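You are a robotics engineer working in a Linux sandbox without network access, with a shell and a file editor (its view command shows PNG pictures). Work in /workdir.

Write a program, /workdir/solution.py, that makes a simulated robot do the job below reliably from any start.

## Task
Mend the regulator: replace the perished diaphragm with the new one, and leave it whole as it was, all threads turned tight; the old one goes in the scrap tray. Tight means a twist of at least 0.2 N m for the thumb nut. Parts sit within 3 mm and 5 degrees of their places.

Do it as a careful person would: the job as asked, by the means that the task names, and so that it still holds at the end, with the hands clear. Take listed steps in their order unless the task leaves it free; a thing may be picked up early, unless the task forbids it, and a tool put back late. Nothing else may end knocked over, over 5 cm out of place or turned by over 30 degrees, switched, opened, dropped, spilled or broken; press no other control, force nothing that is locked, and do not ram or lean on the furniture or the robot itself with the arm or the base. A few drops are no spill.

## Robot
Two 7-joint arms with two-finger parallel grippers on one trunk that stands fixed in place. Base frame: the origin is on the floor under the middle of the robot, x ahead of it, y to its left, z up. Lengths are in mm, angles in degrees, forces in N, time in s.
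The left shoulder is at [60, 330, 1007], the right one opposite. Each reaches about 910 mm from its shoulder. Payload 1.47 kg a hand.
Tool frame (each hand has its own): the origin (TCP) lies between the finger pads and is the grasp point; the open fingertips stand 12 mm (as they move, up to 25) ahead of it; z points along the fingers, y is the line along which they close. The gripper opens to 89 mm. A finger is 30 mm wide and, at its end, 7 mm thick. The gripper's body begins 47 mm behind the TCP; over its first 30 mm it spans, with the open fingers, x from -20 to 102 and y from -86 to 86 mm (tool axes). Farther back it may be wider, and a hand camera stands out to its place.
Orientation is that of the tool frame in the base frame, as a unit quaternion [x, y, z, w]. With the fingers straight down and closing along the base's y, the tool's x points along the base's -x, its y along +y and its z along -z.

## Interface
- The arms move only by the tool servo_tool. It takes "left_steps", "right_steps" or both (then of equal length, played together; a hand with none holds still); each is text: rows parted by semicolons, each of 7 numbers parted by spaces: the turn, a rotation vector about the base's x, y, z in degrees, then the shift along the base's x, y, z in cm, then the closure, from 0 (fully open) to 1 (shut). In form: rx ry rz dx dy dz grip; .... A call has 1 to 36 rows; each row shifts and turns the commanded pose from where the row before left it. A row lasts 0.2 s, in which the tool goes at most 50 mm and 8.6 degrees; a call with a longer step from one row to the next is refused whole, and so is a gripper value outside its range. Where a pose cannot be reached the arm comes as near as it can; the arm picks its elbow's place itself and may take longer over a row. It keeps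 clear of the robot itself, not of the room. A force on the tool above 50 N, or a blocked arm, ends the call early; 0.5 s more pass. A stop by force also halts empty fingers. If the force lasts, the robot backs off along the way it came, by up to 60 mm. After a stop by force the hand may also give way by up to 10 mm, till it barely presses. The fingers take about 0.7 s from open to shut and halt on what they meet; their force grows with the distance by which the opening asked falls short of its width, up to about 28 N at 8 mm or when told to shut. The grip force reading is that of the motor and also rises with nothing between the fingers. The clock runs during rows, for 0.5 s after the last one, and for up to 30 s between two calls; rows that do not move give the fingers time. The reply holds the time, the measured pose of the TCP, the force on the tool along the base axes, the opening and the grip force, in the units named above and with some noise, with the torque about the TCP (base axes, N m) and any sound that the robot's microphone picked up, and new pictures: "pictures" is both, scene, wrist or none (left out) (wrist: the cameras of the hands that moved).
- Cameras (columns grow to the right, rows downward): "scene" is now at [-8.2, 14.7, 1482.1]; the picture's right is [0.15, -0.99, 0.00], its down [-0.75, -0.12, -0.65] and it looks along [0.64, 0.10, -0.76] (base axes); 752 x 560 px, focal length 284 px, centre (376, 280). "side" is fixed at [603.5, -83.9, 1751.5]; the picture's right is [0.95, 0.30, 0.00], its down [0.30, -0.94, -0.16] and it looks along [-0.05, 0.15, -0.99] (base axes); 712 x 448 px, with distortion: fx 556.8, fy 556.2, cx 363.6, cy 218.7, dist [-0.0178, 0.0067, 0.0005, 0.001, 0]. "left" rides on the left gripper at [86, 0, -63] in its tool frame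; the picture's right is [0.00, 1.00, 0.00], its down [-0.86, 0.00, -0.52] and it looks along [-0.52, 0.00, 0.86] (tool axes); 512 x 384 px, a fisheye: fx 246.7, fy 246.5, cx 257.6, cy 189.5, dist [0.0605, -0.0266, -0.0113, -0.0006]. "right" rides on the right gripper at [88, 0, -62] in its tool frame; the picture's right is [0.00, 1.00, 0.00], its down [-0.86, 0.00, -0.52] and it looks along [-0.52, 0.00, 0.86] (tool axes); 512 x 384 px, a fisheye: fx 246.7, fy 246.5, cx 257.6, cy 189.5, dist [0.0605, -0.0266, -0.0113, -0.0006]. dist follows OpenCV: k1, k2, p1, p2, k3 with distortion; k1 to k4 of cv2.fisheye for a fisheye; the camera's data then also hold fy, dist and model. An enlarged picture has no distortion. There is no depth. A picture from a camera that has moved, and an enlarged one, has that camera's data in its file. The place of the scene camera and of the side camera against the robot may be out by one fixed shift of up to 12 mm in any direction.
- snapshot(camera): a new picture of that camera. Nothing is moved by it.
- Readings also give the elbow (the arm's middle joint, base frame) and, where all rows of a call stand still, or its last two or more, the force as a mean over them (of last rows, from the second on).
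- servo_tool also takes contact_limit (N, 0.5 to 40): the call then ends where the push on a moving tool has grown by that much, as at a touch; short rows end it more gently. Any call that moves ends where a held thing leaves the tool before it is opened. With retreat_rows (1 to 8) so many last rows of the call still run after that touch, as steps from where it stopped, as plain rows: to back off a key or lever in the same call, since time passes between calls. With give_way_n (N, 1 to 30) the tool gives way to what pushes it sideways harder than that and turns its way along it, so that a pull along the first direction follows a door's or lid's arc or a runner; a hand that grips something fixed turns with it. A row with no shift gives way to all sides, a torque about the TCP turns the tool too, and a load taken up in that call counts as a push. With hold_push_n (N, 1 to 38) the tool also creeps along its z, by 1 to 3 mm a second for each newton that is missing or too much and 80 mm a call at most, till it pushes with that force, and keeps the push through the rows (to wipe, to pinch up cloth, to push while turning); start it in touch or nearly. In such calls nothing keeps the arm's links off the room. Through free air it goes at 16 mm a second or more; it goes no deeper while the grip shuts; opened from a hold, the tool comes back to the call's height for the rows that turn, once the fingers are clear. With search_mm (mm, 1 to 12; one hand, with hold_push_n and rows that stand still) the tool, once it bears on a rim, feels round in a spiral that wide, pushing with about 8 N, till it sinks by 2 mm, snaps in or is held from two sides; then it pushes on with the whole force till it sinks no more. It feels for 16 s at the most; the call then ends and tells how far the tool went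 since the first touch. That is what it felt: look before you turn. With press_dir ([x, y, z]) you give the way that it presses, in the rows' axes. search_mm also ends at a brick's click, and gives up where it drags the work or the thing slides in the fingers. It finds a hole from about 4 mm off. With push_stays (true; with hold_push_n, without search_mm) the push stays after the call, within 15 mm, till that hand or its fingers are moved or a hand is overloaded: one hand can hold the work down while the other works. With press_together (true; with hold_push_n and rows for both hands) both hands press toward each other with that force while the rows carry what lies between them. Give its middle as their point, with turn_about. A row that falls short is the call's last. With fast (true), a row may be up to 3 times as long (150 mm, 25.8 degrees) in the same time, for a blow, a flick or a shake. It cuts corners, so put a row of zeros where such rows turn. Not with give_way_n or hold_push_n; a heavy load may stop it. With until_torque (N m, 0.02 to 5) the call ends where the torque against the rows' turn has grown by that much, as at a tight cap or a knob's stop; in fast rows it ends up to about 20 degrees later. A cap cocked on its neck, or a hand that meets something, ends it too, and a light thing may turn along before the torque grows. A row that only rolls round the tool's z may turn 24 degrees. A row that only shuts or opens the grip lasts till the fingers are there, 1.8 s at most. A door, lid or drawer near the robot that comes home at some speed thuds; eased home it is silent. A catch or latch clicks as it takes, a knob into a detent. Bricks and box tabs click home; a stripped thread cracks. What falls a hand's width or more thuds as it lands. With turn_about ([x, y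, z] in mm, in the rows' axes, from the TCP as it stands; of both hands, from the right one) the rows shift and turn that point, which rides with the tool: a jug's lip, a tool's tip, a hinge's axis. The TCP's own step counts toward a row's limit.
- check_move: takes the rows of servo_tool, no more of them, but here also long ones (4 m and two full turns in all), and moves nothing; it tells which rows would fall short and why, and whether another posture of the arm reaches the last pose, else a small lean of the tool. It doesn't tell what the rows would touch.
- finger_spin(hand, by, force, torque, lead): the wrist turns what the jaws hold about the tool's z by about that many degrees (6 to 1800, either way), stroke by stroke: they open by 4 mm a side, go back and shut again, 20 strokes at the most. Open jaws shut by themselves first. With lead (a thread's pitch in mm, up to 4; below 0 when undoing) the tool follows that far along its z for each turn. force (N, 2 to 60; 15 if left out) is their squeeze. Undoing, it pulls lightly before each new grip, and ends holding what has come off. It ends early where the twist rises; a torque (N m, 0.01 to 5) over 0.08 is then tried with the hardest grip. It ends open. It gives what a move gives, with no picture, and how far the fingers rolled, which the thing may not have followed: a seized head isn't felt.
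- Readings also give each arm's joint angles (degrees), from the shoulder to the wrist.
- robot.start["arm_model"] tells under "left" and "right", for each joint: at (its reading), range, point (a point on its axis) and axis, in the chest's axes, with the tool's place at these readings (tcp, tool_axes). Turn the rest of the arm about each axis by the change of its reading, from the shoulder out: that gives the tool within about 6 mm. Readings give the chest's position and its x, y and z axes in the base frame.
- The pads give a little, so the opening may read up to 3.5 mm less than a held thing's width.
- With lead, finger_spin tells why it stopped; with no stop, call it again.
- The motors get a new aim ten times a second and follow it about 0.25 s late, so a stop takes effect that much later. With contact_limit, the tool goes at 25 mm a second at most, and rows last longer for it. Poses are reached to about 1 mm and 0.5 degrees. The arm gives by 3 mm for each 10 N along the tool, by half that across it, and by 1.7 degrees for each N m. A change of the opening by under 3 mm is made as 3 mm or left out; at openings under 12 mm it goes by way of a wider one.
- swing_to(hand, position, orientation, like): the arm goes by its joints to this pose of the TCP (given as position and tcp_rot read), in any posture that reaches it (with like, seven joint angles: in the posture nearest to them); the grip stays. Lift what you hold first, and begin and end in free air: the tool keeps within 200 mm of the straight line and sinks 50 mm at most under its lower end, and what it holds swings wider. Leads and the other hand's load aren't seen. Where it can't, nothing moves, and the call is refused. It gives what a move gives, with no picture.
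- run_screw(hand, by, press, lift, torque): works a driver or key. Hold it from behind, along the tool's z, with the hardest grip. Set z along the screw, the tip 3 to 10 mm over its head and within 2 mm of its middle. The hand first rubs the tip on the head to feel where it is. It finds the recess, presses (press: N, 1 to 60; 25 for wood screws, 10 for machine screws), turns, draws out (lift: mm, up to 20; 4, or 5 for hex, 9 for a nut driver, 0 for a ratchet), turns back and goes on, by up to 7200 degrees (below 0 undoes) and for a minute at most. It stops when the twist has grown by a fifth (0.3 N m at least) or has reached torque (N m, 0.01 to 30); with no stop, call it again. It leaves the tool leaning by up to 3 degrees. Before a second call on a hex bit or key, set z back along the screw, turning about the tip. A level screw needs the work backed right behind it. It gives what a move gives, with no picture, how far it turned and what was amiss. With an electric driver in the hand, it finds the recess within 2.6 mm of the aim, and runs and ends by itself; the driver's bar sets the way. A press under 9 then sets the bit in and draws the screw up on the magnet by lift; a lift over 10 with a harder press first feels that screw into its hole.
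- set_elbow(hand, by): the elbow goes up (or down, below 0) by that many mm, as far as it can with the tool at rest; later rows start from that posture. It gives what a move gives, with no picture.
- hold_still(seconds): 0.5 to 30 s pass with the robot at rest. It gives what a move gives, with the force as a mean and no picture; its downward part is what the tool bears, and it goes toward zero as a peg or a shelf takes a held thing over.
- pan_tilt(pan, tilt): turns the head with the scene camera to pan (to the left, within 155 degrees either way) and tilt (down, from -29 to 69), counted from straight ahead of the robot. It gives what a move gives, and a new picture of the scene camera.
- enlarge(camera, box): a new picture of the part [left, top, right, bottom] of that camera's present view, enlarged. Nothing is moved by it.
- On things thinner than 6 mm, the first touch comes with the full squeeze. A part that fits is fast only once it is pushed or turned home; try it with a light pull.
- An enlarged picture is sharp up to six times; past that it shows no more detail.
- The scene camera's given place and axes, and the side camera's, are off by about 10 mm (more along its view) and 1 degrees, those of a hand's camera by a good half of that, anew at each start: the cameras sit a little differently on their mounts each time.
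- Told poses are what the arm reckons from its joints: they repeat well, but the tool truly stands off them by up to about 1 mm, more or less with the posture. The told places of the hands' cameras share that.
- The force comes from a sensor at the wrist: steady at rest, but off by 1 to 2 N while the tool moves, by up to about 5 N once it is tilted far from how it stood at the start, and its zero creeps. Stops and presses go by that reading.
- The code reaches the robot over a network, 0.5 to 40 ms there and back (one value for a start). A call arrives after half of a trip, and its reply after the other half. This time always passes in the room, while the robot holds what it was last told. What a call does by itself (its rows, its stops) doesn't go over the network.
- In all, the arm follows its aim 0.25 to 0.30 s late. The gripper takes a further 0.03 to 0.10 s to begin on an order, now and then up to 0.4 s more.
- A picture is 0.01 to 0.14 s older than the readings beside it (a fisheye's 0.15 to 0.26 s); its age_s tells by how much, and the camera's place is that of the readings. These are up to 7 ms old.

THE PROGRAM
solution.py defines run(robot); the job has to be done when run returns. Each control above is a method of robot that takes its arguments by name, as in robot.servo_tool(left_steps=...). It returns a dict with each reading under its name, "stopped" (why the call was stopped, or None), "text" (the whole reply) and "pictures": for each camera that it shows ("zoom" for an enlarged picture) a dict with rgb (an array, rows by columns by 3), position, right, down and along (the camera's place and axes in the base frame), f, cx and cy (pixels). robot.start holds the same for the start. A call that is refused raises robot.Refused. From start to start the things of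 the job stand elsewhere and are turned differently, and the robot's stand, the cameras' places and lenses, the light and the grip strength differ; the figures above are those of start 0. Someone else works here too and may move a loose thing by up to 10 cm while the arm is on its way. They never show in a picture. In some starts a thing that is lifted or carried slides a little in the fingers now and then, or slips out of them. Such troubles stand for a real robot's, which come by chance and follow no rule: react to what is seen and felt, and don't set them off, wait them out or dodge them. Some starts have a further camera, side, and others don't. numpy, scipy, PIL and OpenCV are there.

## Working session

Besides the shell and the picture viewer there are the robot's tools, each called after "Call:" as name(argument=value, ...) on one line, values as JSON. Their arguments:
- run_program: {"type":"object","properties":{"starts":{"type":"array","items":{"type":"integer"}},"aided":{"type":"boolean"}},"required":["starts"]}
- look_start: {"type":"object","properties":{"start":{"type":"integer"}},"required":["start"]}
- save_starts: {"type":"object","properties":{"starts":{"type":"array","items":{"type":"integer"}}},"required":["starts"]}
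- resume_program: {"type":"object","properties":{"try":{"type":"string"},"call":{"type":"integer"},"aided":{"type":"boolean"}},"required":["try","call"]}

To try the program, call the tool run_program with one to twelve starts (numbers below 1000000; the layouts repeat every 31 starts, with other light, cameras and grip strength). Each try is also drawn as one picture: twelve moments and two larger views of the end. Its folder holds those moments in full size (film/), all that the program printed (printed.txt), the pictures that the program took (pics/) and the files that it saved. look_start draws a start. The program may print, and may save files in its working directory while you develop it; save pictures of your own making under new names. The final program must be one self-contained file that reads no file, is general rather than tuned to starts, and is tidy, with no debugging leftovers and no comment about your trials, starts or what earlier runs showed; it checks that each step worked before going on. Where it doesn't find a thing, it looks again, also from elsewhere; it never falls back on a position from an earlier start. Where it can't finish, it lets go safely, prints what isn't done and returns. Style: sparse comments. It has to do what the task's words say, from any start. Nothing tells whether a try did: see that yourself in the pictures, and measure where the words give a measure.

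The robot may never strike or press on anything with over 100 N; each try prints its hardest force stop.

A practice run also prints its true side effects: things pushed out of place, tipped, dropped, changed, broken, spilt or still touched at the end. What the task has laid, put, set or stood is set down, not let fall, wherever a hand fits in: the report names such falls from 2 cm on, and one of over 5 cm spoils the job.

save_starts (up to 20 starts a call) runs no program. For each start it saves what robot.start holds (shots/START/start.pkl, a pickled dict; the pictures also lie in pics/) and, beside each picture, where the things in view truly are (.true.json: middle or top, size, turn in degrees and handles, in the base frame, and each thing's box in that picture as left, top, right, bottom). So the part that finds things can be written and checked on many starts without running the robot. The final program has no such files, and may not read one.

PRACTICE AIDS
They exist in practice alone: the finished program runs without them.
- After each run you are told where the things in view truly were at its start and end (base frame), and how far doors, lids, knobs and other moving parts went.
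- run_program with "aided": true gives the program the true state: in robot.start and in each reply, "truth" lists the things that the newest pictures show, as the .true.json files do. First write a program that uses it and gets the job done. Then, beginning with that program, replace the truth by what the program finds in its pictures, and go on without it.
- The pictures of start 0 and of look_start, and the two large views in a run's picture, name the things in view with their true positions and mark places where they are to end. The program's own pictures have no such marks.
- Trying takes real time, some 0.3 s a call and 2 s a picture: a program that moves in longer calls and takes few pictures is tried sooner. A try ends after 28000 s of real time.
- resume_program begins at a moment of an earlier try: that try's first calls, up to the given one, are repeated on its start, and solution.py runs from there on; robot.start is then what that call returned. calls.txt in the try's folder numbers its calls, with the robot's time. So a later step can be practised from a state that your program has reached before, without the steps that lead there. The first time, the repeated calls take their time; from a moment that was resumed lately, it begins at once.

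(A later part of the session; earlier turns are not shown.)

```bash
cd /workdir; cat src/f_find.py src/g_hand.py
```

```text
class Finder(Workplace):
    """Moves the cameras about and finds the things."""

    def __init__(self, robot):
        super().__init__()
        self.robot = robot
        self.arms = [Arm(robot, 'left'), Arm(robot, 'right')]
        self.active = None
        self.sides = cycle([(150, 40), (60, 170), (130, 30), (90, 200)])

    def regroup(self, arm):
        """Brings the arm to a well-stretched posture over the bench."""
        if arm.aim[2, 3] < self.clear + 55:
            arm.move(arm.raised(arm.aim, self.clear + 60))
        arm.swing(hand_pose((NOMINAL_SEAT[0] - 60, 150 * arm.sign, self.clear + 60), 75 * arm.sign), WORK_POSTURE)

    def stow(self):
        if self.active:
            self.regroup(self.active)
            self.active.rest()
            self.active = None

    def use(self, arm):
        if self.active is not arm:
            self.stow()
            self.active = arm
            self.regroup(arm)

    def arm_near(self, point):
        if self.active and apart(point, self.active.shoulder) < 660:
            return self.active
        return min(self.arms, key=lambda arm: apart(point, arm.shoulder))

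    def overlook(self, arm, point, height, yaw=75, lead=45, opening=FULL_WIDTH):
        """Brings the hand over the point and that far past it, but never far behind the regulator."""
        self.use(arm)
        tcp = np.array([*point[:2], height]) + lead * heading(yaw * arm.sign)
        tcp[:2] = np.clip(tcp[:2], (500, -600), place_of(self.seat)[:2] + (30, WORK_AREA[1, 1]))
        arm.travel(arm.drawn_in(hand_pose(tcp, yaw * arm.sign), 12), self.clear, opening)

    def overview(self, arm, y):
        """A wide picture of the bench from the front."""
        self.overlook(arm, (self.seat[0, 3] - 90, y), self.clear + 70, 30, 0)
        return arm.look()

    def survey(self):
        """A picture of the bench from the head."""
        self.stow()
        whole = View(self.robot.pan_tilt(pan=0, tilt=48)['pictures']['scene'])
        corners = [(x, y, self.bench) for x in (470, 850) for y in (-560, 560)]
        pixels = np.clip(whole.pixels(corners), 0, whole.rgb.shape[1::-1])
        frame = [int(v) for v in (*pixels.min(0), *pixels.max(0))]
        return View(self.robot.enlarge(camera='scene', box=frame)['pictures']['zoom'])

    def masked(self, view, part):
        """The view, blind to other things of the part's colour."""
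        if part in (self.old, self.tray):
            view.lookalikes.add(self.cards())
        for other in self.others(part):
            if other.tints.keys() == part.tints.keys():
                view.lookalikes.add(other.shape, other.at)
        return view

    def candidates(self, view, part, centre, half):
        """Rough poses of the part; what shows in front of the regulator is taken to lie on it."""
        if part in self.nuts:
            view.lookalikes.add(PIPES, self.seat)
        body = Shape().add(BODY, self.seat)
        for at in sightings(self.masked(view, part), part, centre, half):
            if centre[2] < self.bench + 1:
                ray = (view.eye - part.middle(at)) / (view.eye - part.middle(at))[2] * np.arange(0, 80, 2)[:, None]
                at = shifted(at, ray[np.flatnonzero(body.gaps(place_of(at) + ray) < 6).max(initial=0)])
            if self.in_work_area(place_of(at)) and not (part is self.tray and self.on_regulator(place_of(at))):
                yield at

    def search(self, part, level):
        """Yields rough poses of the part, looking from the head and then from the hands."""
        yield from self.candidates(self.survey(), part, np.array([600, 0, level]), 520)
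        for y, from_front in ((200, True), (-200, True), (-60, False), (60, False), (-400, True)):
            point = np.array([self.seat[0, 3], self.seat[1, 3] + y, level])
            arm = self.arm_near(point)
            if from_front:
                view = self.overview(arm, point[1])
            else:
                self.overlook(arm, point, self.clear + 60)
                view = arm.look()
            yield from self.candidates(view, part, point, 260)

    def see(self, arm, part, guess):
        """The part's pose from where the hand is, if it still lies much as guessed; else None."""
        view = arm.look(part.middle(guess), 2 * part.radius + 45)
        standing = tilt_of(guess) < 1
        spin = 0 if part.is_round or not standing else 3
        at, support = locate(view, part.shape if standing else part.all_round, guess, (4, 4, 2, 0, 0, spin),
                             yaws=range(-16, 17, 4) if spin else (0,))
        share = colour_share(view, part, at)
        DEV.log('  see', part.name, DEV.show(at), round(support, 2), round(share, 2), DEV.true(part, at))  #D
        ray, drop = part.middle(at) - view.eye, guess[2, 3] - at[2, 3]
        if support < (0.55 if standing else 0.42) or share < 0.5 or not -6 < drop < (3.5 if standing else 6):
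            return None
        return shifted(at, ray / ray[2] * drop)

    def examine(self, part, rough):
        """The part's pose near a rough one, however it lies, from two sides; or None."""
        point = part.middle(rough)
        arm, views = self.arm_near(point), []
        for yaw in next(self.sides):
            self.overlook(arm, point, self.clear + part.radius / 2, yaw, 0)
            views.append(self.masked(arm.look(point, 2 * part.radius + 110), part))
        at, support = best_pose(views, part, rough)
        DEV.log('  examine', part.name, DEV.show(at), round(support, 2), DEV.true(part, at)); DEV.case(self, part, rough, views)  #D
        twins = [other for other in self.others(part) if other.shape is part.shape]
        if (support < (0.62 if part in self.nuts else 0.45)
                or any(np.linalg.norm(other.middle() - part.middle(at)) < 10 for other in twins)
                or PIPES.gap(apply(inverse(self.seat), [part.middle(at)])) < 0):
            return None
        return self.at_rest(part, at)

    def find(self, part):
        """Looks for the part round its last place, then everywhere."""
        def places():
            if part.at is not None:
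                if self.on_regulator(part.middle()):
                    yield part.at
                point = self.on_bench(place_of(part.at))
                arm = self.arm_near(point)
                self.overlook(arm, point, self.clear + 60)
                yield from self.candidates(arm.look(), part, point, 200)
            if part is self.old:
                yield shifted(self.tray.at, UP * TRAY_FLOOR)
                yield shifted(self.seat, UP * -RECESS_DEPTH)
            yield from self.search(part, self.bench)

        part.astray = True
        for place in places():
            at = self.examine(part, place)
            if at is not None:
                part.at, part.astray = at, False
                return
        raise Trouble(f'the {part.name} was not found')

    def see_regulator(self, arm, guess):
        """The whole regulator in one picture of the hand camera, which may be uncalibrated."""
        view = arm.look(place_of(guess), 240)
        for rough in sightings(view, self.cover, place_of(guess), 40)[:1]:
            rough = flat(place_of(rough), yaw_of(guess) + wrap(yaw_of(rough) - yaw_of(guess), 180))
            at, support = locate(view, WHOLE, rough, (5, 5, 8, 0, 0, 3), 12, range(-16, 17, 8), range(-12, 13, 4))
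            DEV.log('  regulator', arm.side, DEV.show(at), round(support, 2))  #D
            if support > 0.45:
                return view, at
        return view, None

    def calibrate(self, arm, guess):
        """Finds the regulator and the camera's true mount together, from several sides."""
        views, poses = [], []
        arm.mount = np.eye(4)
        for yaw, height in ((85, 58), (30, 28), (90, 3), (140, 28), (195, 33), (165, 48), (110, 43), (50, 48)):
            self.overlook(arm, place_of(guess), self.clear + height, yaw, opening=70)
            view, at = self.see_regulator(arm, guess)
            if at is not None:
                views.append(view)
                poses.append(at)
                guess = flat((*place_of(at)[:2], guess[2, 3]), yaw_of(at))
            if len(views) == 5 or not views and yaw == 30:
                break
        if len(views) < 3:
            return False
        equations = np.vstack([np.c_[view.told[:3, :3], -np.eye(3)] for view in views] + [0.05 * np.eye(3, 6)])
        solved = np.linalg.lstsq(equations, np.r_[-np.ravel([place_of(at) for at in poses]), 0, 0, 0], rcond=None)[0]
        seat, mount = flat(solved[3:], np.median([yaw_of(at) for at in poses])), pose(solved[:3])
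        height = self.feel_seat(arm, seat) if all(a.seat is None for a in self.arms) else self.seat[2, 3]
        rise = UP * (height - seat[2, 3])
        for view in views:
            view.mount = mount @ pose(view.told[:3, :3].T @ rise)
        seat, support = fit(WHOLE, shifted(seat, rise), views, (5, 5, 0, 0, 0, 2), (2.5, 1.2, 0.7, 0.7),
                            mount_freedom=(5, 5, 5, 0.7, 0.7, 0.7))
        DEV.log('calibrated', arm.side, DEV.show(seat), round(support, 2), len(views), place_of(views[0].mount).round(1), DEV.true(self.cover, seat))  #D
        if support > 0.4:
            arm.seat, arm.mount = seat, views[0].mount
        return support > 0.4

    def feel_seat(self, arm, seat):
        """Touches the top of the cover, since pictures from above leave its height open."""
        top = place_of(seat) + UP * (self.cover.height + tip_ahead(0))
        arm.travel(arm.drawn_in(hand_pose(top + UP * 25, arm.yaw_along(yaw_of(seat)))), self.clear, 0.)
        if not arm.feel(shifted(arm.aim, UP * -50)):
            raise Trouble('the cover was not felt where it was seen')
        height = arm.at[2, 3] - self.cover.height - tip_ahead(0)
        arm.move(shifted(arm.aim, UP * 20))
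        return height

    def get_bearings(self):
        self.stow()
        for arm in self.arms:
            arm.seat = None
            arm.draw_elbow_in()
            arm.rest()
        for rough in self.search(self.cover, self.seat[2, 3]):
            first = self.arm_near(place_of(rough))
            self.seat = flat((*place_of(rough)[:2], self.seat[2, 3]), yaw_of(rough) % 180)
            if self.calibrate(first, self.seat):
                break
        else:
            self.seat = flat(NOMINAL_SEAT, 90)
            raise Trouble('the regulator was not found')
        self.seat = first.seat
        second = self.arms[1 - self.arms.index(first)]
        if not self.calibrate(second, self.seat):
            raise Trouble(f'the {second.side} hand camera could not be calibrated')
        for part in (*self.nuts, self.cover, self.old):
            part.at, part.undisturbed = self.home(part, first), True


class Handler(Finder):
    """Takes parts and leaves them."""

    def fitters(self, part):
        """The arms that can put the part in its home, the best first."""
        tool = hand_pose(apply(self.home(part, self.arms[0]), UP * (part.hold + 25)), 0)
        nearest = sorted(self.arms, key=lambda arm: apart(place_of(tool), arm.shoulder))
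        return list(part.axes) or [arm for arm in nearest if arm.reaches(tool, 3)] or nearest[:1]

    def free_spot(self, arm, part, in_hand, width, takers=()):
        """A tool pose that leaves the part on bare bench near by, if possible where one of the takers can get it."""
        view = self.overview(arm, self.seat[1, 3])
        cell = 5.
        points = grid(self.on_bench(place_of(self.seat)), 350, cell)
        bare = disc_mean(view.tinted(points, bench=1), 0, 2) > 0.5
        gap = cv2.distanceTransform(bare.astype(np.uint8), cv2.DIST_L2, 5) * cell
        if not part.is_round:
            along = np.round(25 * heading(yaw_of(self.seat))[:2] / cell).astype(int)
            gap = np.min([np.roll(gap, k * along, (0, 1)) for k in (-1, 0, 1)], 0) - 10
        cost = np.linalg.norm(points - self.on_bench(place_of(part.at)), axis=2) - 3 * np.minimum(gap, 70)
        usable = (gap > 36) & (points[..., 0] < self.seat[0, 3] + 10) & (points[..., 0] > 500)
        spots = points[usable][np.argsort(cost[usable])]
        for taker, fuss in [(taker, 6) for taker in sorted(takers, key=lambda taker: taker is not arm)] + [(arm, 20)]:
            distance = np.max([np.linalg.norm((spots - user.shoulder)[:, :2], axis=1) for user in (arm, taker)], 0)
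            for point in spots[distance < 690][:1200:3]:
                spot = flat(point, yaw_of(self.seat))
                tool = self.placing(arm, part, spot, in_hand, width)
                later = tool is not None and self.grasp(taker, part, spot, square=True)
                if later and later.cost < fuss + 8 * len(part.tried):
                    return tool
        raise Trouble(f'there is no free place for the {part.name}')

    def approach(self, arm, part, grasp):
        """Brings the open fingers round the part after a last look; returns the tool pose."""
        self.use(arm)
        arm.travel(backed_off(grasp.tool, part.height + 14), self.clear, grasp.width + 12)
        part.astray = True
        at = self.see(arm, part, part.at)
        if at is None:
            raise Trouble(f'the {part.name} is no longer where it was')
        tool, part.at = at @ inverse(part.at) @ grasp.tool, at
        part.tried.append(tool)
        arm.move(backed_off(tool, part.height + 4))
        arm.feel(tool, 4, 5)
        if np.linalg.norm(place_of(arm.at) - place_of(tool)) > 3.5:
            raise Trouble(f'the fingers met something on the way to the {part.name}')
        arm.in_hand = inverse(arm.at) @ at
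        if part.undisturbed and part in self.nuts:
            part.homes[arm] = self.see_in_hand(arm, part)
        return tool

    def pick(self, arm, part, grasp):
        DEV.log('pick', part.name, arm.side, DEV.tool(grasp.tool), int(grasp.width), bool(grasp.square), round(grasp.cost))  #D
        tool = self.approach(arm, part, grasp)
        part.undisturbed = False
        arm.jaws(0.)
        DEV.log('  gripped', arm.width)  #D
        if not (grasp.width - 4 if grasp.square else 0.45 * grasp.width) < arm.width < grasp.width + 2.5:
            raise Trouble(f'the {part.name} is not between the fingers')
        if part in self.nuts and self.on_stud(part.at):
            self.unscrew(arm, part, tool)
            arm.in_hand = hand_pose(UP * part.hold, 0)
        arm.held, arm.held_width, part.astray, part.tried = part, arm.width, False, []
        arm.move(arm.drawn_in(shifted(arm.aim, UP * 20), -3), step=5)

    def unscrew(self, arm, nut, tool):
        """Turns the nut, with a light pull toward the end of the thread, till it comes away."""
        travel = max(self.seat[2, 3] + STUD_TOP - 3 - nut.at[2, 3], 0)
        for count in range(int(4 * travel / PITCH) + 16):
            rise = min(count * PITCH / 4, travel)
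            level = shifted(tool, UP * rise)
            end = shifted(turned(level, UP * 45), UP * (4 if rise > travel - 2.5 else 0.5))
            if not arm.stroke(turned(level, UP * -45), end, nut.width + 7, 22.6):
                raise Trouble(f'turning the nut was {arm.stopped}')
            DEV.log('    stroke', count, round(arm.at[2, 3] - level[2, 3], 1), DEV.hand(arm))  #D
            if arm.width < nut.width - 4:
                raise Trouble('the nut is no longer between the fingers')
            if arm.at[2, 3] - level[2, 3] > 2.7 and not arm.feel(shifted(arm.aim, UP * 4), 4):
                DEV.log('free after', count + 1, DEV.hand(arm))  #D
                return
            tool = arm.eased(tool)
            if apart(place_of(tool), place_of(self.home(nut, arm))) < 6:
                nut.axes[arm] = place_of(tool)[:2]
        raise Trouble('the nut does not come off')

    def see_in_hand(self, arm, part):
        """The part's pose between the fingers, which must still be near the one it was gripped in."""
        guess = arm.at @ arm.in_hand
        view = arm.look(part.middle(guess), 2 * part.radius + 30)
        if part.is_round:
            guess = turned(guess, UP * (hand_yaw(arm.at) - yaw_of(guess)))
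        # Rubber is squeezed out of shape, so its size in the picture does not tell its distance.
        shape, depth = (part.shape.narrowed(0.86), 0) if part.soft else (part.shape, 1.5)
        spin, yaws = (0, (0,)) if part.is_round else (4, range(-12, 13, 4))
        at, support = locate(view, shape, guess, (3, 3, depth, 0, 0, spin), 8, yaws=yaws)
        shift = place_of(inverse(arm.at) @ at) - place_of(arm.in_hand)
        DEV.log('  in hand', part.name, DEV.rel(arm, at), round(support, 2), shift.round(1), DEV.true(part, at))  #D
        if support < 0.5 or (np.abs(shift) > (2, 4, 2.2)).any():
            raise Trouble(f'the {part.name} has shifted between the fingers')
        return at

    def release(self, arm, part):
        part.astray = True
        arm.jaws(arm.held_width + 13)
        arm.move(backed_off(arm.aim, part.height + 14), step=10)

    def confirm(self, arm, part, expected, tolerance):
        """Checks that the part just left by the hand sits as expected."""
        part.at, part.astray = expected, True
        at = self.see(arm, part, expected)
        if at is None or np.linalg.norm(place_of(at) - place_of(expected)) > tolerance:
            raise Trouble(f'the {part.name} does not sit as it should')
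        part.at, part.astray = at, False

    def set_down(self, arm, part, tool):
        arm.travel(shifted(tool, UP * 35), self.clear)
        arm.move(shifted(tool, UP * 20))
        touched = arm.feel(shifted(tool, UP * -10))
        DEV.log('set down', part.name, DEV.hand(arm), touched, round(arm.at[2, 3] - tool[2, 3], 1))  #D
        if not touched or arm.at[2, 3] > tool[2, 3] + 14:
            raise Trouble(f'the {part.name} did not come to rest at the height expected')
        part.at = self.at_rest(part, tool @ arm.in_hand)
        self.release(arm, part)
        if tilt_of(tool) > 172 and tilt_of(part.at) < 1:
            self.confirm(arm, part, part.at, 12)

    def park(self, part, takers):
        """Moves the part to a free place on the bench, and sets it as nearly upright as can be."""
        for anyhow in sorted((False, True), reverse=len(part.tried) > 2):
            grasps = {arm: self.grasp(arm, part, part.at, anyhow=anyhow) for arm in self.arms}
            able = [arm for arm in self.arms if grasps[arm]]
            if able:
                break
        else:
            part.astray = True
            raise Trouble(f'no hand can get at the {part.name}')
        arm = min(able, key=lambda arm: grasps[arm].cost + 0.05 * apart(place_of(part.at), arm.shoulder))
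        grasp = grasps[arm]
        tool = self.free_spot(arm, part, inverse(grasp.tool) @ part.at, grasp.width, takers)
        spot = self.at_rest(part, tool @ inverse(grasp.tool) @ part.at)
        self.pick(arm, part, grasp)
        if grasp.square:
            spot = flat(self.on_bench(part.middle(spot)), yaw_of(spot))
            exact = self.placing(arm, part, spot, arm.in_hand, grasp.width)
            tool = tool if exact is None else exact
        self.set_down(arm, part, tool)

    def fetch(self, part, users):
        """Returns one of these arms holding the part squarely, by way of the bench if need be."""
        for _ in range(5):
            if part.astray:
                self.find(part)
            for arm in users:
                grasp = tilt_of(part.at) < 1 and self.grasp(arm, part, part.at, square=True)
                if grasp and grasp.cost < 40:
                    self.pick(arm, part, grasp)
                    return arm
            self.park(part, users)
        raise Trouble(f'the {part.name} cannot be got hold of')

    def let_go(self):
        """Leaves the hands empty and above the work."""
        arm = self.active
        if arm is None:
            return
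        part = arm.held
        if not part and arm.aim[2, 3] < self.clear - 2:
            arm.jaws(max(arm.width + 8 * (arm.opening < 5), 20))
        self.regroup(arm)
        if part:
            part.at = arm.at @ arm.in_hand
            self.set_down(arm, part, self.free_spot(arm, part, arm.in_hand, round(arm.held_width)))
```

```bash
cd /workdir; cat src/h_job.py; cat dev/p2.py; cat dev/g1.py; cat build.sh; ls src
```

```text
TORQUES = (0.33, 0.33, 0.28, 0.24)
TRIES = 9


class Job(Handler):
    def tool_for(self, arm, part, at):
        """The tool pose that puts the held part there, turned whichever way suits the wrist."""
        yaw = yaw_of(self.seat) if part.is_round else hand_yaw(at @ inverse(arm.in_hand))
        tool = hand_pose((0, 0, 0), arm.yaw_along(yaw))
        return shifted(tool, place_of(at) - apply(tool, place_of(arm.in_hand)))

    def lower_into_place(self, part, rim, depth):
        """Fetches the part and lowers it past a rim that high, till it is at most depth over its home."""
        arm = self.fetch(part, self.fitters(part))
        home = self.home(part, arm)
        arm.travel(shifted(self.tool_for(arm, part, home), UP * (rim + 14)), self.clear)
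        for _ in range(2):
            arm.in_hand = inverse(arm.at) @ self.see_in_hand(arm, part)
            if arm not in part.homes:
                # The jaws centre the part; the camera's own error cancels only against a home that it measured.
                arm.in_hand[1, 3] = 0
            tool = self.tool_for(arm, part, home)
            arm.move(shifted(tool, UP * (rim + 8)))
            arm.settle(shifted(tool, UP * (rim + 3)))
            arm.feel(shifted(arm.aim, UP * -(rim + 7)), 4)
            DEV.log('lower', part.name, (place_of(arm.at) - place_of(tool)).round(1), DEV.hand(arm))  #D
            for options in ({}, {'search_mm': 3}):
                if arm.at[2, 3] - tool[2, 3] > depth:
                    arm.press(7, **options)
                    DEV.log('searched', options, part.name, (place_of(arm.at) - place_of(tool)).round(1), DEV.hand(arm))  #D
            if arm.at[2, 3] - tool[2, 3] < depth:
                return arm, tool
            arm.move(shifted(tool, UP * (rim + 14)), step=5)
        raise Trouble(f'the {part.name} did not go into its place')

    def nut_grip(self, arm, nut):
        x, y, z = apply(self.home(nut, arm), UP * nut.hold)
        return hand_pose((*nut.axes.get(arm, (x, y)), z), arm.yaw_along(yaw_of(self.seat)))

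    def run_down(self, nut):
        """Starts the nut on its stud and turns it till it bears; returns the arm."""
        arm, tool = self.lower_into_place(nut, STUD_TOP - FLANGE, 7.2)
        pressed = shifted(tool, UP * (arm.at[2, 3] - tool[2, 3] - 2.5))
        grip = self.nut_grip(arm, nut)
        arm.follow(arm.line([pressed, *(turned(pressed, UP * k, place_of(grip)) for k in (45, -45))], 2, 15))
        arm.held, nut.at, nut.astray = None, shifted(self.home(nut, arm), UP * 4), True
        for count in range(1, 40):
            level = shifted(grip, UP * max(6 - count * PITCH / 4, 0))
            end = shifted(turned(level, UP * -45), UP * (-3 if count < 4 else -0.5))
            turns_freely = arm.stroke(turned(level, UP * 45), end, nut.width + 7, 15, until_torque=0.15)
            DEV.log('    stroke', count, DEV.hand(arm))  #D
            if arm.width < nut.width - 4:
                raise Trouble('the nut is no longer between the fingers')
            if not turns_freely:
                DEV.log('run down after', count, DEV.hand(arm))  #D
                if count < 16:
                    raise Trouble('the nut binds before it is down')
                return arm
            grip = arm.eased(grip)
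            nut.axes[arm] = place_of(grip)[:2]
        raise Trouble('the nut does not take the thread')

    def tighten(self, arm, nut):
        """Turns the nut till it resists with well over the twist asked for."""
        tool = self.nut_grip(arm, nut)
        for torque in TORQUES:
            arm.follow(arm.regrip(turned(tool, UP * 25), nut.width + 7))
            arm.follow(arm.line([turned(tool, UP * -35)], 5, 3), until_torque=torque)
            DEV.log('tight', torque, DEV.hand(arm), arm.stopped[:50])  #D
            if 'torque' in arm.stopped and arm.width > nut.width - 4:
                break
        else:
            raise Trouble('the nut does not come tight')
        arm.jaws(nut.width + 7)
        arm.move(tool, shifted(tool, UP * 25), step=10)
        self.confirm(arm, nut, self.home(nut, arm), 2.5)

    def take_stock(self):
        for part in (self.tray, self.new):
            if part.at is None:
                self.find(part)

    def take_off(self, part):
        for _ in range(5):
            if part.astray:
                self.find(part)
            if tilt_of(part.at) < 1 and part.at[2, 3] < self.bench + 3:
                return
            self.park(part, self.fitters(part))
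        raise Trouble(f'the {part.name} cannot be stood on the bench')

    def scrap(self):
        old, tray = self.old, self.tray
        for part in (tray, old):
            if part.astray:
                self.find(part)
        if self.in_tray(old.at):
            return
        arm = self.fetch(old, [min(self.arms, key=lambda arm: apart(place_of(tray.at), arm.shoulder))])
        self.overlook(arm, place_of(tray.at), self.clear + 30)
        at = self.see(arm, tray, tray.at)
        tool = at is not None and self.placing(arm, old, shifted(at, UP * TRAY_FLOOR), arm.in_hand, old.width)
        if at is None or tool is None:
            tray.astray = True
            raise Trouble('the scrap tray is no longer where it was')
        tray.at = at
        self.set_down(arm, old, tool)

    def fit_part(self, part, rim):
        arm, _ = self.lower_into_place(part, rim, 2.5)
        part.at = self.home(part, arm)
        self.release(arm, part)
        self.confirm(arm, part, part.at, 2.7)

    def screw_on(self, nut):
        self.tighten(self.run_down(nut), nut)

    def check_tight(self, nut):
        arm = self.fitters(nut)[0]
        self.use(arm)
        tool = self.nut_grip(arm, nut)
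        arm.travel(shifted(tool, UP * 22), self.clear, nut.width + 12)
        if arm.feel(tool, 4, 5) and arm.at[2, 3] > tool[2, 3] + 2.5:
            raise Trouble('the fingers met something on the way to the nut')
        self.tighten(arm, nut)

    def attempt(self, name, step):
        for count in range(TRIES):
            try:
                if count:
                    self.let_go()
                step()
                return True
            except (Trouble, self.robot.Refused) as trouble:
                print(f'While {name}: {trouble}.')
                DEV.trouble(self)  #D
        return False

    def steps(self):
        first, second = self.nuts
        return [('finding the regulator', self.get_bearings),
                ('finding the tray and the new diaphragm', self.take_stock),
                ('taking off the first nut', lambda: self.take_off(first)),
                ('taking off the second nut', lambda: self.take_off(second)),
                ('taking off the cover', lambda: self.take_off(self.cover)),
                ('scrapping the old diaphragm', self.scrap),
                ('fitting the new diaphragm', lambda: self.fit_part(self.new, RECESS_DEPTH)),
                ('fitting the cover', lambda: self.fit_part(self.cover, STUD_TOP)),
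                ('fitting the first nut', lambda: self.screw_on(first)),
                ('fitting the second nut', lambda: self.screw_on(second)),
                ('checking that the second nut is tight', lambda: self.check_tight(second)),
                ('checking that the first nut is tight', lambda: self.check_tight(first))]

    def do(self, steps):
        undone = []
        for index, (name, step) in enumerate(steps):
            DEV.log('==', name); DEV.save(self)  #D
            if not self.attempt(name, step):
                self.attempt('letting go', self.let_go)
                undone.append(name)
                if step != self.scrap or self.old.undisturbed:
                    undone += [later for later, _ in steps[index + 1:]]
                    break
        self.attempt('clearing the hands', self.stow)
        if undone:
            print(f'Not done: {", ".join(undone)}.')
        DEV.end()  #D


def run(robot):
    robot = DEV.wrap(robot)  #D
    job = Job(robot)
    job.do(job.steps())
def run(robot):
    robot = DEV.wrap(robot)
    job = Job(robot)
    for name, step in job.steps()[:3]:
        DEV.log('==', name); job.attempt(name, step)
    nut = job.nuts[0]
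    rng = np.random.default_rng(int(robot.start['left_position'][1] * 10))
    def drop():
        arm = job.fetch(nut, job.fitters(nut))
        job.regroup(arm)
        yaw = arm.sign * rng.choice([160, 180, 200])
        goal = arm.drawn_in(hand_pose((job.seat[0, 3] - 82, job.seat[1, 3] + rng.uniform(-100, 100), job.bench + rng.uniform(50, 110)), yaw, rng.uniform(25, 50)))
        arm.travel(goal, job.clear)
        nut.at, nut.astray = arm.at @ arm.in_hand, True
        arm.jaws(50)
        DEV.log('== DROPPED', DEV.tool(goal))
        job.regroup(arm)
    for k in range(7):
        DEV.save(job)
        if not job.attempt('dropping', drop):
            break
    job.attempt('stow', job.stow)
exec(open('/workdir/dev/fs.py').read())
import time
NEAR=float(sys.argv[5]); BACK=float(sys.argv[6])
from multiprocessing import Pool
run, n = sys.argv[1], int(sys.argv[2]); which = sys.argv[3]
job = job_at('/workdir/runs/' + run, n)
part = {'nut': job.nuts[0], 'cover': job.cover, 'old': job.old, 'new': job.new}[which]
for p in (job.new,):
    if p is not part: p.at = None
tilts = {'nut': (0, 44.5, 90, 180), 'cover': (0, 180), 'old': (0, 140), 'new': (0, 140)}[which]
solid = Shape().add(BODY, job.seat)
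for o in job.others(part): solid.add(o.shape, o.at)
def case(seed):
    rng = np.random.default_rng(seed)
    while True:
        tilt = rng.choice(tilts)
        xy = job.seat[:2, 3] + rng.uniform((-130, -160), (100, 160))
        at = flat((*xy, 0), rng.uniform(0, 360)) @ pose(turn=(0, tilt, 0))
        at = shifted(at, [*(xy - part.middle(at)[:2]), 0])
        level = job.seat[2, 3] + BOARD_TOP if job.on_regulator(xy) else job.bench
        at = shifted(at, UP * (level - part.shape.lowest(at)))
        pts = apply(at, np.vstack(part.shape.corners)) + UP * 0.3
        if 0.05 < solid.gap(pts) and (level > job.bench + 1 or solid.gap(pts) < NEAR) and xy[0] - job.seat[0, 3] < BACK and solid.gap(part.middle(at)[None]) > 0: break
    part.tried = []
    t = time.time()
    gs = [job.grasp(a, part, at) for a in job.arms]
    gs = [g for g in gs if g]
    gs = [g._replace(cost=min(g.cost, 250)) for g in gs] or [g._replace(cost=300) for g in [job.grasp(a, part, at, anyhow=True) for a in job.arms] if g]
    return tilt, xy - job.seat[:2, 3], level > job.bench + 1, solid.gap(pts + UP * 3), (min(g.cost for g in gs) if gs else None), time.time() - t
with Pool(2) as pool: res = pool.map(case, range(int(sys.argv[4])))
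img = np.full((720, 1300, 3), 255, np.uint8)
px = lambda d: (int(650 - 4 * d[1]), int(300 - 2.9 * d[0]))
cv2.rectangle(img, px((-50, -89.5)), px((50, 110.5)), (0, 0, 0))
for tilt, d, ob, gap, cost, t in res:
    col = (0, 0, 255) if cost is None else (255, 120, 0) if cost > 260 else (0, 170, 0)
    cv2.putText(img, {0: 'o', 44.5: '/', 90: '=', 180: 'x', 140: 'x'}[tilt], px(d), 0, 0.6, col, 2)
cv2.imwrite('/workdir/v.png', img)
for tilt in tilts:
    for name, sel in (('front', lambda r: r[1][0] < 0 and not r[2]), ('back', lambda r: r[1][0] >= 0 and not r[2]), ('board', lambda r: r[2])):
        rs = [r for r in res if r[0] == tilt and sel(r)]
        print(tilt, name, sum(r[4] is not None for r in rs), '/', len(rs), end='   ')
    print()
print('max time', max(r[5] for r in res))
#!/bin/bash
# build.sh dev [extra] | final
cd /workdir
if [ "$1" = final ]; then cat src/*.py | grep -v '#D$' > solution.py
else (cat src/[a-d]_*.py dev/devlog.py src/[e-h]_*.py; [ -n "$2" ] && cat "$2") > solution.py; fi
python3 -m py_compile solution.py && wc -l solution.py
a_geom.py
b_shapes.py
c_vision.py
d_arm.py
e_plan.py
f_find.py
g_hand.py
h_job.py
```

```bash
cat /tmp/bash_jobs.1000/24aae06212c7/stdout /tmp/bash_jobs.1000/24aae06212c7/stderr
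```

```text
1551 solution.py
0 front 16 / 16   0 back 1 / 1   0 board 50 / 51   
44.5 front 14 / 14   44.5 back 3 / 3   44.5 board 45 / 45   
90 front 10 / 10   90 back 3 / 3   90 board 48 / 48   
180 front 13 / 13   180 back 0 / 0   180 board 44 / 46   
max time 25.167149305343628

real	10m11.234s
user	19m35.191s
sys	0m0.604s
```

View /workdir/v.png

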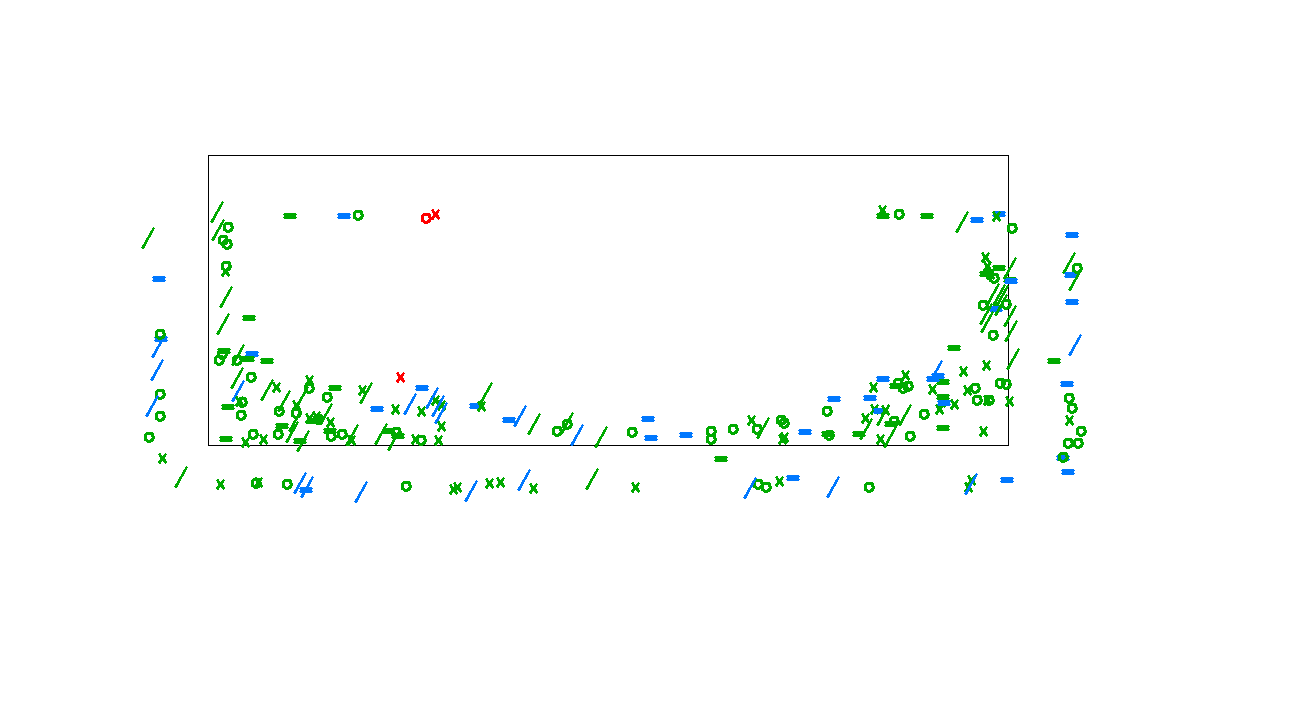

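```bash
cd /workdir; cp -r src src_v5; ./build.sh dev dev/p2.py
```

```text
1573 solution.py
```

Call:
run_program(starts=[63,31,64,12,42,45], aided=true)

```text
start 63: the program ran to its end; ended at 892 s after 418 calls; force stops 0; side effects: none; picture: runs/031_start63/film.png
truly, at the start (base frame, mm): new diaphragm middle [617.0, -86.0, 751.0], turned -117.0 degrees; regulator cover middle [705.0, 80.0, 814.0], turned -90.0 degrees; thumb nut middle [705.0, 124.0, 816.0], turned -90.0 degrees; thumb nut middle [705.0, 36.0, 816.0], turned -90.0 degrees; scrap top [705.0, 350.0, 744.0], turned -90.0 degrees; scrap tray middle [705.0, 350.0, 754.0], turned -90.0 degrees
truly, at the end (base frame, mm): new diaphragm middle [617.0, -86.0, 751.0], turned -117.0 degrees; regulator cover middle [705.0, 80.0, 814.0], turned -90.0 degrees; thumb nut middle [641.0, 99.0, 750.0], turned -46.0 degrees; thumb nut middle [705.0, 36.0, 816.0], turned -90.0 degrees; scrap top [705.0, 350.0, 744.0], turned -90.0 degrees
While dropping: the thumb nut is no longer where it was.

start 31: the program ran to its end; ended at 805 s after 376 calls; force stops 0; side effects: none; picture: runs/031_start31/film.png
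truly, at the start (base frame, mm): new diaphragm middle [608.0, -197.0, 751.0], turned -146.0 degrees; regulator cover middle [655.0, -20.0, 814.0], turned -90.0 degrees; thumb nut middle [655.0, 24.0, 816.0], turned -90.0 degrees; thumb nut middle [655.0, -64.0, 816.0], turned -90.0 degrees; scrap top [655.0, 250.0, 744.0], turned -90.0 degrees
truly, at the end (base frame, mm): new diaphragm middle [608.0, -197.0, 751.0], turned -146.0 degrees; regulator cover middle [655.0, -20.0, 814.0], turned -90.0 degrees; thumb nut middle [587.0, 89.0, 752.0], turned -147.0 degrees; thumb nut middle [655.0, -64.0, 816.0], turned -90.0 degrees; scrap top [655.0, 250.0, 744.0], turned -90.0 degrees
NOTE t=292 heard: thud | stopped in row 28 (left hand): the held thing left the tool; the commanded pose is now
While dropping: the thumb nut slipped out of the fingers.
While dropping: the thumb nut slipped out of the fingers.
While dropping: the thumb nut slipped out of the fingers.

start 64: the program ran to its end; ended at 904 s after 416 calls; force stops 0; side effects: none; picture: runs/031_start64/film.png
truly, at the start (base frame, mm): new diaphragm middle [744.0, -109.0, 751.0], turned -40.0 degrees; regulator cover middle [655.0, -120.0, 814.0], turned -90.0 degrees; thumb nut middle [655.0, -76.0, 816.0], turned -90.0 degrees; thumb nut middle [655.0, -164.0, 816.0], turned -90.0 degrees; scrap top [655.0, 150.0, 744.0], turned -90.0 degrees; scrap tray middle [655.0, 150.0, 754.0], turned -90.0 degrees; milk bar leaflet middle [896.0, -335.0, 873.0], turned 90.0 degrees
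truly, at the end (base frame, mm): new diaphragm middle [744.0, -109.0, 751.0], turned -40.0 degrees; regulator cover middle [655.0, -120.0, 814.0], turned -90.0 degrees; thumb nut middle [557.0, -184.0, 748.0], turned 2.0 degrees; thumb nut middle [655.0, -164.0, 816.0], turned -90.0 degrees; scrap top [655.0, 150.0, 744.0], turned -90.0 degrees

start 12: the program ran to its end; ended at 876 s after 405 calls; force stops 0; side effects: none; picture: runs/031_start12/film.png
truly, at the start (base frame, mm): new diaphragm middle [659.0, -186.0, 751.0], turned 79.0 degrees; regulator cover middle [655.0, -20.0, 814.0], turned -90.0 degrees; thumb nut middle [655.0, 24.0, 816.0], turned -90.0 degrees; thumb nut middle [655.0, -64.0, 816.0], turned -90.0 degrees; scrap top [655.0, 250.0, 744.0], turned -90.0 degrees; scrap tray middle [655.0, 250.0, 754.0], turned -90.0 degrees
truly, at the end (base frame, mm): new diaphragm middle [659.0, -186.0, 751.0], turned 79.0 degrees; regulator cover middle [655.0, -20.0, 814.0], turned -90.0 degrees; thumb nut middle [548.0, -108.0, 748.0], turned -66.0 degrees; thumb nut middle [655.0, -64.0, 816.0], turned -90.0 degrees; scrap top [655.0, 250.0, 744.0], turned -90.0 degrees
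While dropping: the thumb nut is no longer where it was.

start 42: the program ran to its end; ended at 830 s after 378 calls; force stops 0; side effects: none; picture: runs/031_start42/film.png
truly, at the start (base frame, mm): new diaphragm middle [646.0, -216.0, 751.0], turned 128.0 degrees; regulator cover middle [655.0, -20.0, 814.0], turned -90.0 degrees; thumb nut middle [655.0, 24.0, 816.0], turned -90.0 degrees; thumb nut middle [655.0, -64.0, 816.0], turned -90.0 degrees; scrap top [655.0, 250.0, 744.0], turned -90.0 degrees
truly, at the end (base frame, mm): new diaphragm middle [646.0, -216.0, 751.0], turned 128.0 degrees; regulator cover middle [655.0, -20.0, 814.0], turned -90.0 degrees; thumb nut middle [587.0, -91.0, 748.0], turned 44.0 degrees; thumb nut middle [655.0, -64.0, 816.0], turned -90.0 degrees; scrap top [655.0, 250.0, 744.0], turned -90.0 degrees
While dropping: the thumb nut is no longer where it was.

start 45: the program ran to its end; ended at 676 s after 313 calls; force stops 0; side effects: none; picture: runs/031_start45/film.png
truly, at the start (base frame, mm): new diaphragm middle [727.0, -198.0, 751.0], turned -78.0 degrees; regulator cover middle [655.0, -20.0, 814.0], turned -90.0 degrees; thumb nut middle [655.0, 24.0, 816.0], turned -90.0 degrees; thumb nut middle [655.0, -64.0, 816.0], turned -90.0 degrees; scrap top [655.0, 250.0, 744.0], turned -90.0 degrees; scrap tray middle [655.0, 250.0, 754.0], turned -90.0 degrees
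truly, at the end (base frame, mm): new diaphragm middle [727.0, -198.0, 751.0], turned -78.0 degrees; regulator cover middle [655.0, -20.0, 814.0], turned -90.0 degrees; thumb nut middle [585.0, -46.0, 748.0], turned 69.0 degrees; thumb nut middle [655.0, -64.0, 816.0], turned -90.0 degrees; scrap top [655.0, 250.0, 744.0], turned -90.0 degrees
```

```bash
cd /workdir; for s in 63 31 64 12 42 45; do echo "== $s"; grep -c DROPPED runs/031_start$s/printed.txt; grep -E "While|Not done" runs/031_start$s/printed.txt; done; W=170 dev/lg runs/031_start63 | grep -v stroke | head -120
```

```text
== 63
0
While dropping: the thumb nut is no longer where it was.
== 31
0
While dropping: the thumb nut slipped out of the fingers.
While dropping: the thumb nut slipped out of the fingers.
While dropping: the thumb nut slipped out of the fingers.
== 64
0
== 12
0
While dropping: the thumb nut is no longer where it was.
== 42
0
While dropping: the thumb nut is no longer where it was.
== 45
0grep: /workdir/runs/runs/031_start63/log.txt: No such file or directory
```

```bash
cd /workdir; cat dev/lg; for s in 63 31 64 12 42 45; do echo "== $s"; grep -c DROPPED runs/031_start$s/log.txt; done; W=170 dev/lg 031_start63 | grep -v stroke | head -120; ls runs/031_start63
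```

```text
#!/bin/bash
# lg RUN from to
grep -v 'stroke\|force on the tool changed\|hypoth' /workdir/runs/$1/log.txt | awk -F'#' -v a=${2:-0} -v b=${3:-99999} '{split($2,x," "); if (x[1]>=a && x[1]<=b) print}' | sed 's/np.int64//; s/np.True_/T/; s/np.False_/F/; s/np.float64//; s/true yaw/ty/' | cut -c1-${W:-190}
== 63
7
== 31
7
== 64
7
== 12
7
== 42
7
== 45
7
    0 #0 == finding the regulator
   14 #9   regulator left [704.7  79.4 796.2] y89.7 t0.0 0.7
   18 #11   regulator left [704.4  79.7 795.8] y89.8 t0.0 0.53
   22 #13   regulator left [705.5  79.5 795.8] y89.7 t0.0 0.66
   25 #15   regulator left [705.7  79.7 796.1] y89.5 t0.0 0.71
   29 #17   regulator left [706.1  80.1 796.1] y89.7 t0.0 0.72
   39 #20 calibrated left [705.3  80.1 799.9] y89.9 t0.0 0.66 5 [ 1.6  2.5 -3. ] | err [ 0.3  0.1 -0.1] ty -90.0 tilt 0
   50 #26   regulator right [701.4  82.7 804.1] y90.0 t0.0 0.62
   54 #28   regulator right [700.   79.6 804.8] y90.4 t0.0 0.48
   57 #30   regulator right [701.9  83.6 804.5] y90.0 t0.0 0.73
   61 #32   regulator right [705.2  84.  804.7] y89.9 t0.0 0.75
   64 #34   regulator right [708.   81.3 804.7] y90.1 t0.0 0.67
   64 #34 calibrated right [704.1  79.9 799.9] y90.1 t0.0 0.66 5 [1.4 1.9 6.3] | err [-0.9 -0.1 -0.1] ty -90.0 tilt 0
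   64 #34 == finding the tray and the new diaphragm
   88 #46   examine scrap tray [705.2 350.4 739.4] y-0.1 t0.0 0.83 | err [ 0.2  0.4 -0.6] ty -90.0 tilt 0
  105 #56   examine new diaphragm [616.3 -86.  740.1] y-51.4 t0.1 0.87 | err [-0.7 -0.   0.1] ty -117.0 tilt 0
  105 #56 == taking off the first nut
  119 #62 pick thumb nut left [705.4 124.1 835.8] y90 lean -0 roll 0 26 True 0
  122 #64   see thumb nut [705.3 124.3 807.6] y89.9 t0.0 1.0 1.0 | err [ 0.3  0.3 -0.4] ty -90.0 tilt 0
  126 #67   in hand thumb nut [-0.07 -0.13 28.29] tilt [0.  0.2] yaw 0.0 w38.5 1.0 [0.1 0.1 0.3] | err [ 0.1 -0.  -0.4] ty -90.0 tilt 0
  127 #68   gripped 24.8
  226 #94 free after 25 [705.1 123.7 850.3] y135.0 t0.1 w24.8 f[-0.3, 0.2, 0.1] tq[-0.03, -0.05, -0.02]
  235 #98 set down thumb nut [600.5 124.9 768. ] y105.0 t0.1 w24.8 f[0.2, -0.4, 0.7] tq[0.06, -0.02, -0.02] True 0.2
  238 #101   see thumb nut [600.7 125.  739.4] y89.9 t0.0 1.0 1.0 | err [-0.3  1.  -0.6] ty -36.0 tilt 0
  238 #101 pick thumb nut left [600.8 124.6 767.8] y105 lean -0 roll 0 26 True 1
  241 #104   see thumb nut [600.7 125.  739.6] y89.9 t0.0 1.0 1.0 | err [-0.3  1.  -0.4] ty -36.0 tilt 0
  245 #107   gripped 24.8
  256 #112 == DROPPED [623.3  28.6 837.5] y180 lean 33 roll 0
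  271 #120   examine thumb nut [594.7  29.6 755.2] y-128.5 t178.4 0.85 | err [-0.2  0.8 -0.8] ty 149.0 tilt 180
  281 #122 pick thumb nut left [592.6  38.5 770.3] y105 lean 50 roll -0 26 False 231
  286 #124   see thumb nut [596.   28.7 754.6] y89.9 t180.0 0.86 1.0 | err [ 1.  -0.3 -1.4] ty 149.0 tilt 180
  290 #127   gripped 25.6
  301 #131 set down thumb nut [589.7  77.6 769.2] y74.8 t25.0 w25.6 f[-0.2, -0.4, 0.7] tq[-0.01, -0.02, -0.02] True -0.8
  315 #140   examine thumb nut [586.3  75.9 740. ] y-154.4 t0.9 0.92 | err [ 0.3  0.  -0. ] ty -153.0 tilt 0
  315 #140 pick thumb nut left [586.3  76.1 767.8] y90 lean -0 roll 0 26 True 0
  323 #142   see thumb nut [586.5  76.6 739.7] y89.9 t0.0 0.97 1.0 | err [ 0.5  0.6 -0.3] ty -153.0 tilt 0
  327 #145   gripped 25.6
  339 #150 == DROPPED [623.3  59.1 843. ] y-160 lean 45 roll 0
  354 #158   examine thumb nut [590.7  70.6 751.8] y78.9 t90.4 0.81 | err [ 0.2  0.7 -0.2] ty -10.0 tilt 90
  369 #164 pick thumb nut right [586.2  47.8 771. ] y-101 lean 50 roll 0 26 False 75
  375 #166   see thumb nut [590.   69.7 752.7] y78.8 t90.4 0.92 0.97 | err [-0.6 -0.1  0.7] ty -10.0 tilt 90
  379 #169   gripped 25.9
  390 #173 set down thumb nut [578.8 126.4 771.5] y-59.8 t20.0 w25.9 f[-0.2, 0.6, 0.2] tq[-0.04, -0.08, 0.02] True 1.4
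  411 #185   examine thumb nut [583.  118.3 739.9] y89.8 t3.3 0.86 | err [ 0.2 -0.3 -0.1] ty 65.0 tilt 0
  411 #185 pick thumb nut left [583.2 118.9 767.8] y90 lean -0 roll 0 26 True 0
  419 #187   see thumb nut [584.2 127.9 739.9] y89.9 t0.0 0.0 0.0 | err [-4.8 58.9 -0.1] ty 67.0 tilt 0
  419 #187 TROUBLE the thumb nut is no longer where it was
  432 #196   examine thumb nut [589.3  69.  739.9] y103.0 t1.0 0.84 | err [ 0.2 -0.1 -0.1] ty 67.0 tilt 0
  432 #196 pick thumb nut left [589.1  68.9 767.8] y90 lean -0 roll 0 26 True 0
  440 #198   see thumb nut [589.1  68.7 739.5] y89.9 t0.0 0.97 1.0 | err [ 0.1 -0.3 -0.5] ty 67.0 tilt 0
  444 #201   gripped 25.6
  455 #206 == DROPPED [623.3  93.8 836.4] y160 lean 44 roll 0
  468 #214   examine thumb nut [622.2  35.3 755. ] y180.0 t179.1 0.77 | err [ 0.1  0.2 -1. ] ty -178.0 tilt 180
  481 #216 pick thumb nut left [613.4  37.5 770.3] y165 lean 50 roll -0 26 False 234
  487 #218   see thumb nut [621.9  35.4 759.5] y89.9 t180.0 0.89 1.0 | err [-0.1  0.4  3.5] ty -178.0 tilt 180
  491 #221   gripped 25.9
  504 #225 set down thumb nut [589.4  77.3 769.1] y75.2 t24.9 w25.9 f[-0.2, -0.1, 0.8] tq[-0.02, -0.01, -0.02] True -0.9
  518 #234   examine thumb nut [591.3  85.4 752.3] y35.8 t88.2 0.81 | err [0.4 0.1 0.6] ty 165.0 tilt 90
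  525 #236 pick thumb nut left [597.4 107.1 771.5] y74 lean 48 roll 0 26 False 81
  529 #238   see thumb nut [591.5  85.3 752.4] y74.3 t88.2 0.86 1.0 | err [ 0.7 -0.   0.7] ty 165.0 tilt 90
  533 #241   gripped 25.9
  543 #245 set down thumb nut [600.2  16.8 771.1] y90.1 t19.8 w25.9 f[-0.4, -0.4, 0.9] tq[0.02, -0.08, -0.03] True 1.0
  556 #254   examine thumb nut [600.4  25.3 740.1] y119.3 t0.7 0.89 | err [0.5 0.4 0.1] ty -109.0 tilt 0
  556 #254 pick thumb nut left [600.5  25.4 767.8] y90 lean -0 roll 0 26 True 0
  566 #256   see thumb nut [600.8  25.8 739.8] y89.9 t0.0 1.0 1.0 | err [ 0.8  0.8 -0.2] ty -109.0 tilt 0
  570 #259   gripped 25.9
  581 #264 == DROPPED [623.3 -13.4 840.3] y160 lean 34 roll 0
  601 #275   examine thumb nut [682.  -26.3 752.3] y-74.3 t88.0 0.84 | err [-1.2 -0.   0.6] ty -167.0 tilt 90
  608 #277 pick thumb nut right [687.9 -51.1 769.3] y-77 lean 58 roll 0 26 False 62
  613 #279   see thumb nut [682.3 -27.4 752.3] y-76.6 t88.0 0.87 1.0 | err [-0.9 -1.2  0.6] ty -167.0 tilt 90
  617 #282   gripped 25.9
  628 #286 set down thumb nut [595.3  12.6 771.1] y-90.1 t19.9 w25.9 f[-1.1, 0.3, 0.8] tq[-0.02, -0.16, 0.06] True 1.5
  642 #295   examine thumb nut [594.6   2.3 740.4] y-102.8 t0.9 0.87 | err [-0.4  0.2  0.4] ty 143.0 tilt 0
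  642 #295 pick thumb nut left [594.5   2.1 767.8] y90 lean -0 roll 0 26 True 0
  659 #301   see thumb nut [595.7   2.1 739.7] y89.9 t0.0 1.0 1.0 | err [ 0.7  0.1 -0.3] ty 143.0 tilt 0
  663 #304   gripped 25.9
  674 #309 == DROPPED [623.3 131.  817.5] y160 lean 29 roll 0
  688 #317   examine thumb nut [638.4 105.8 752. ] y53.3 t90.3 0.88 | err [-0.1  0.2 -0. ] ty 146.0 tilt 90
  703 #323 pick thumb nut right [631.6  95.9 768.9] y-4 lean -0 roll 0 26 False 11
  706 #325   see thumb nut [637.8 105.6 753.1] y55.5 t90.3 0.91 1.0 | err [-0.7 -0.   1. ] ty 146.0 tilt 90
  710 #328   gripped 15.8
  722 #332 set down thumb nut [595.4  41.1 770.5] y-89.8 t14.9 w15.8 f[-0.1, 1.7, 1.0] tq[-0.24, -0.08, 0.01] True 1.5
  734 #341   examine thumb nut [602.7  45.6 753. ] y-83.6 t90.3 0.8 | err [-1.3  0.6  1. ] ty 90.0 tilt 90
  750 #347 pick thumb nut left [579.4  45.6 771. ] y180 lean 50 roll 0 26 False 79
  757 #349   see thumb nut [604.3  45.3 751.4] y-0.2 t90.3 0.9 0.87 | err [ 0.3  0.4 -0.6] ty 90.0 tilt 90
  761 #352   gripped 25.9
  773 #356 set down thumb nut [594.1 103.6 770.5] y60.1 t20.0 w25.9 f[-0.2, -1.0, 0.8] tq[0.09, -0.05, 0.03] True 0.4
  787 #365   examine thumb nut [598.1 112.1 739.5] y30.0 t2.4 0.82 | err [ 0.4  0.3 -0.5] ty 4.0 tilt 0
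  787 #365 pick thumb nut left [598.5 112.4 767.8] y120 lean -0 roll 0 26 True 1
  795 #367   see thumb nut [598.7 112.5 739.7] y89.9 t0.0 0.97 1.0 | err [ 0.7  0.5 -0.3] ty 4.0 tilt 0
  799 #370   gripped 25.2
  810 #375 == DROPPED [623.3  -3.7 848.9] y180 lean 35 roll 0
  829 #386   examine thumb nut [627.8 -10.6 744.1] y-148.0 t43.1 0.92 | err [-1.1  0.6 -0. ] ty 151.0 tilt 43
  838 #388 pick thumb nut right [615.3 -22.7 771.9] y-136 lean 43 roll 0 26 False 32
  844 #390   see thumb nut [627.9 -10.6 745.3] y-135.9 t43.1 0.9 1.0 | err [-1.1  0.6  1.2] ty 151.0 tilt 43
  848 #393   gripped 25.2
  858 #397 set down thumb nut [596.7  50.5 772.1] y-105.0 t0.0 w25.2 f[-0.1, 1.0, 1.0] tq[-0.11, -0.09, 0.02] True 0.3
  860 #400   see thumb nut [594.5  45.7 739.8] y89.9 t0.0 0.99 1.0 | err [-0.5  0.7 -0.2] ty -174.0 tilt 0
  860 #400 pick thumb nut left [594.5  45.8 767.8] y75 lean -0 roll 0 26 True 1
  870 #406   see thumb nut [595.3  45.9 739.8] y89.9 t0.0 0.96 1.0 | err [ 0.3  0.9 -0.2] ty -174.0 tilt 0
  874 #409   gripped 24.8
  885 #414 == DROPPED [623.3  90.4 825.9] y160 lean 36 roll 0
calls.txt
case_046.pkl
case_056.pkl
case_120.pkl
case_140.pkl
case_158.pkl
case_185.pkl
case_196.pkl
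case_214.pkl
case_234.pkl
case_254.pkl
case_275.pkl
case_295.pkl
case_317.pkl
case_341.pkl
case_365.pkl
case_386.pkl
film
film.png
log.txt
pics
pics.pkl
printed.txt
solution.py
state_101.pkl
state_114.pkl
state_152.pkl
state_187.pkl
state_208.pkl
state_266.pkl
state_311.pkl
state_377.pkl
trace.txt
```

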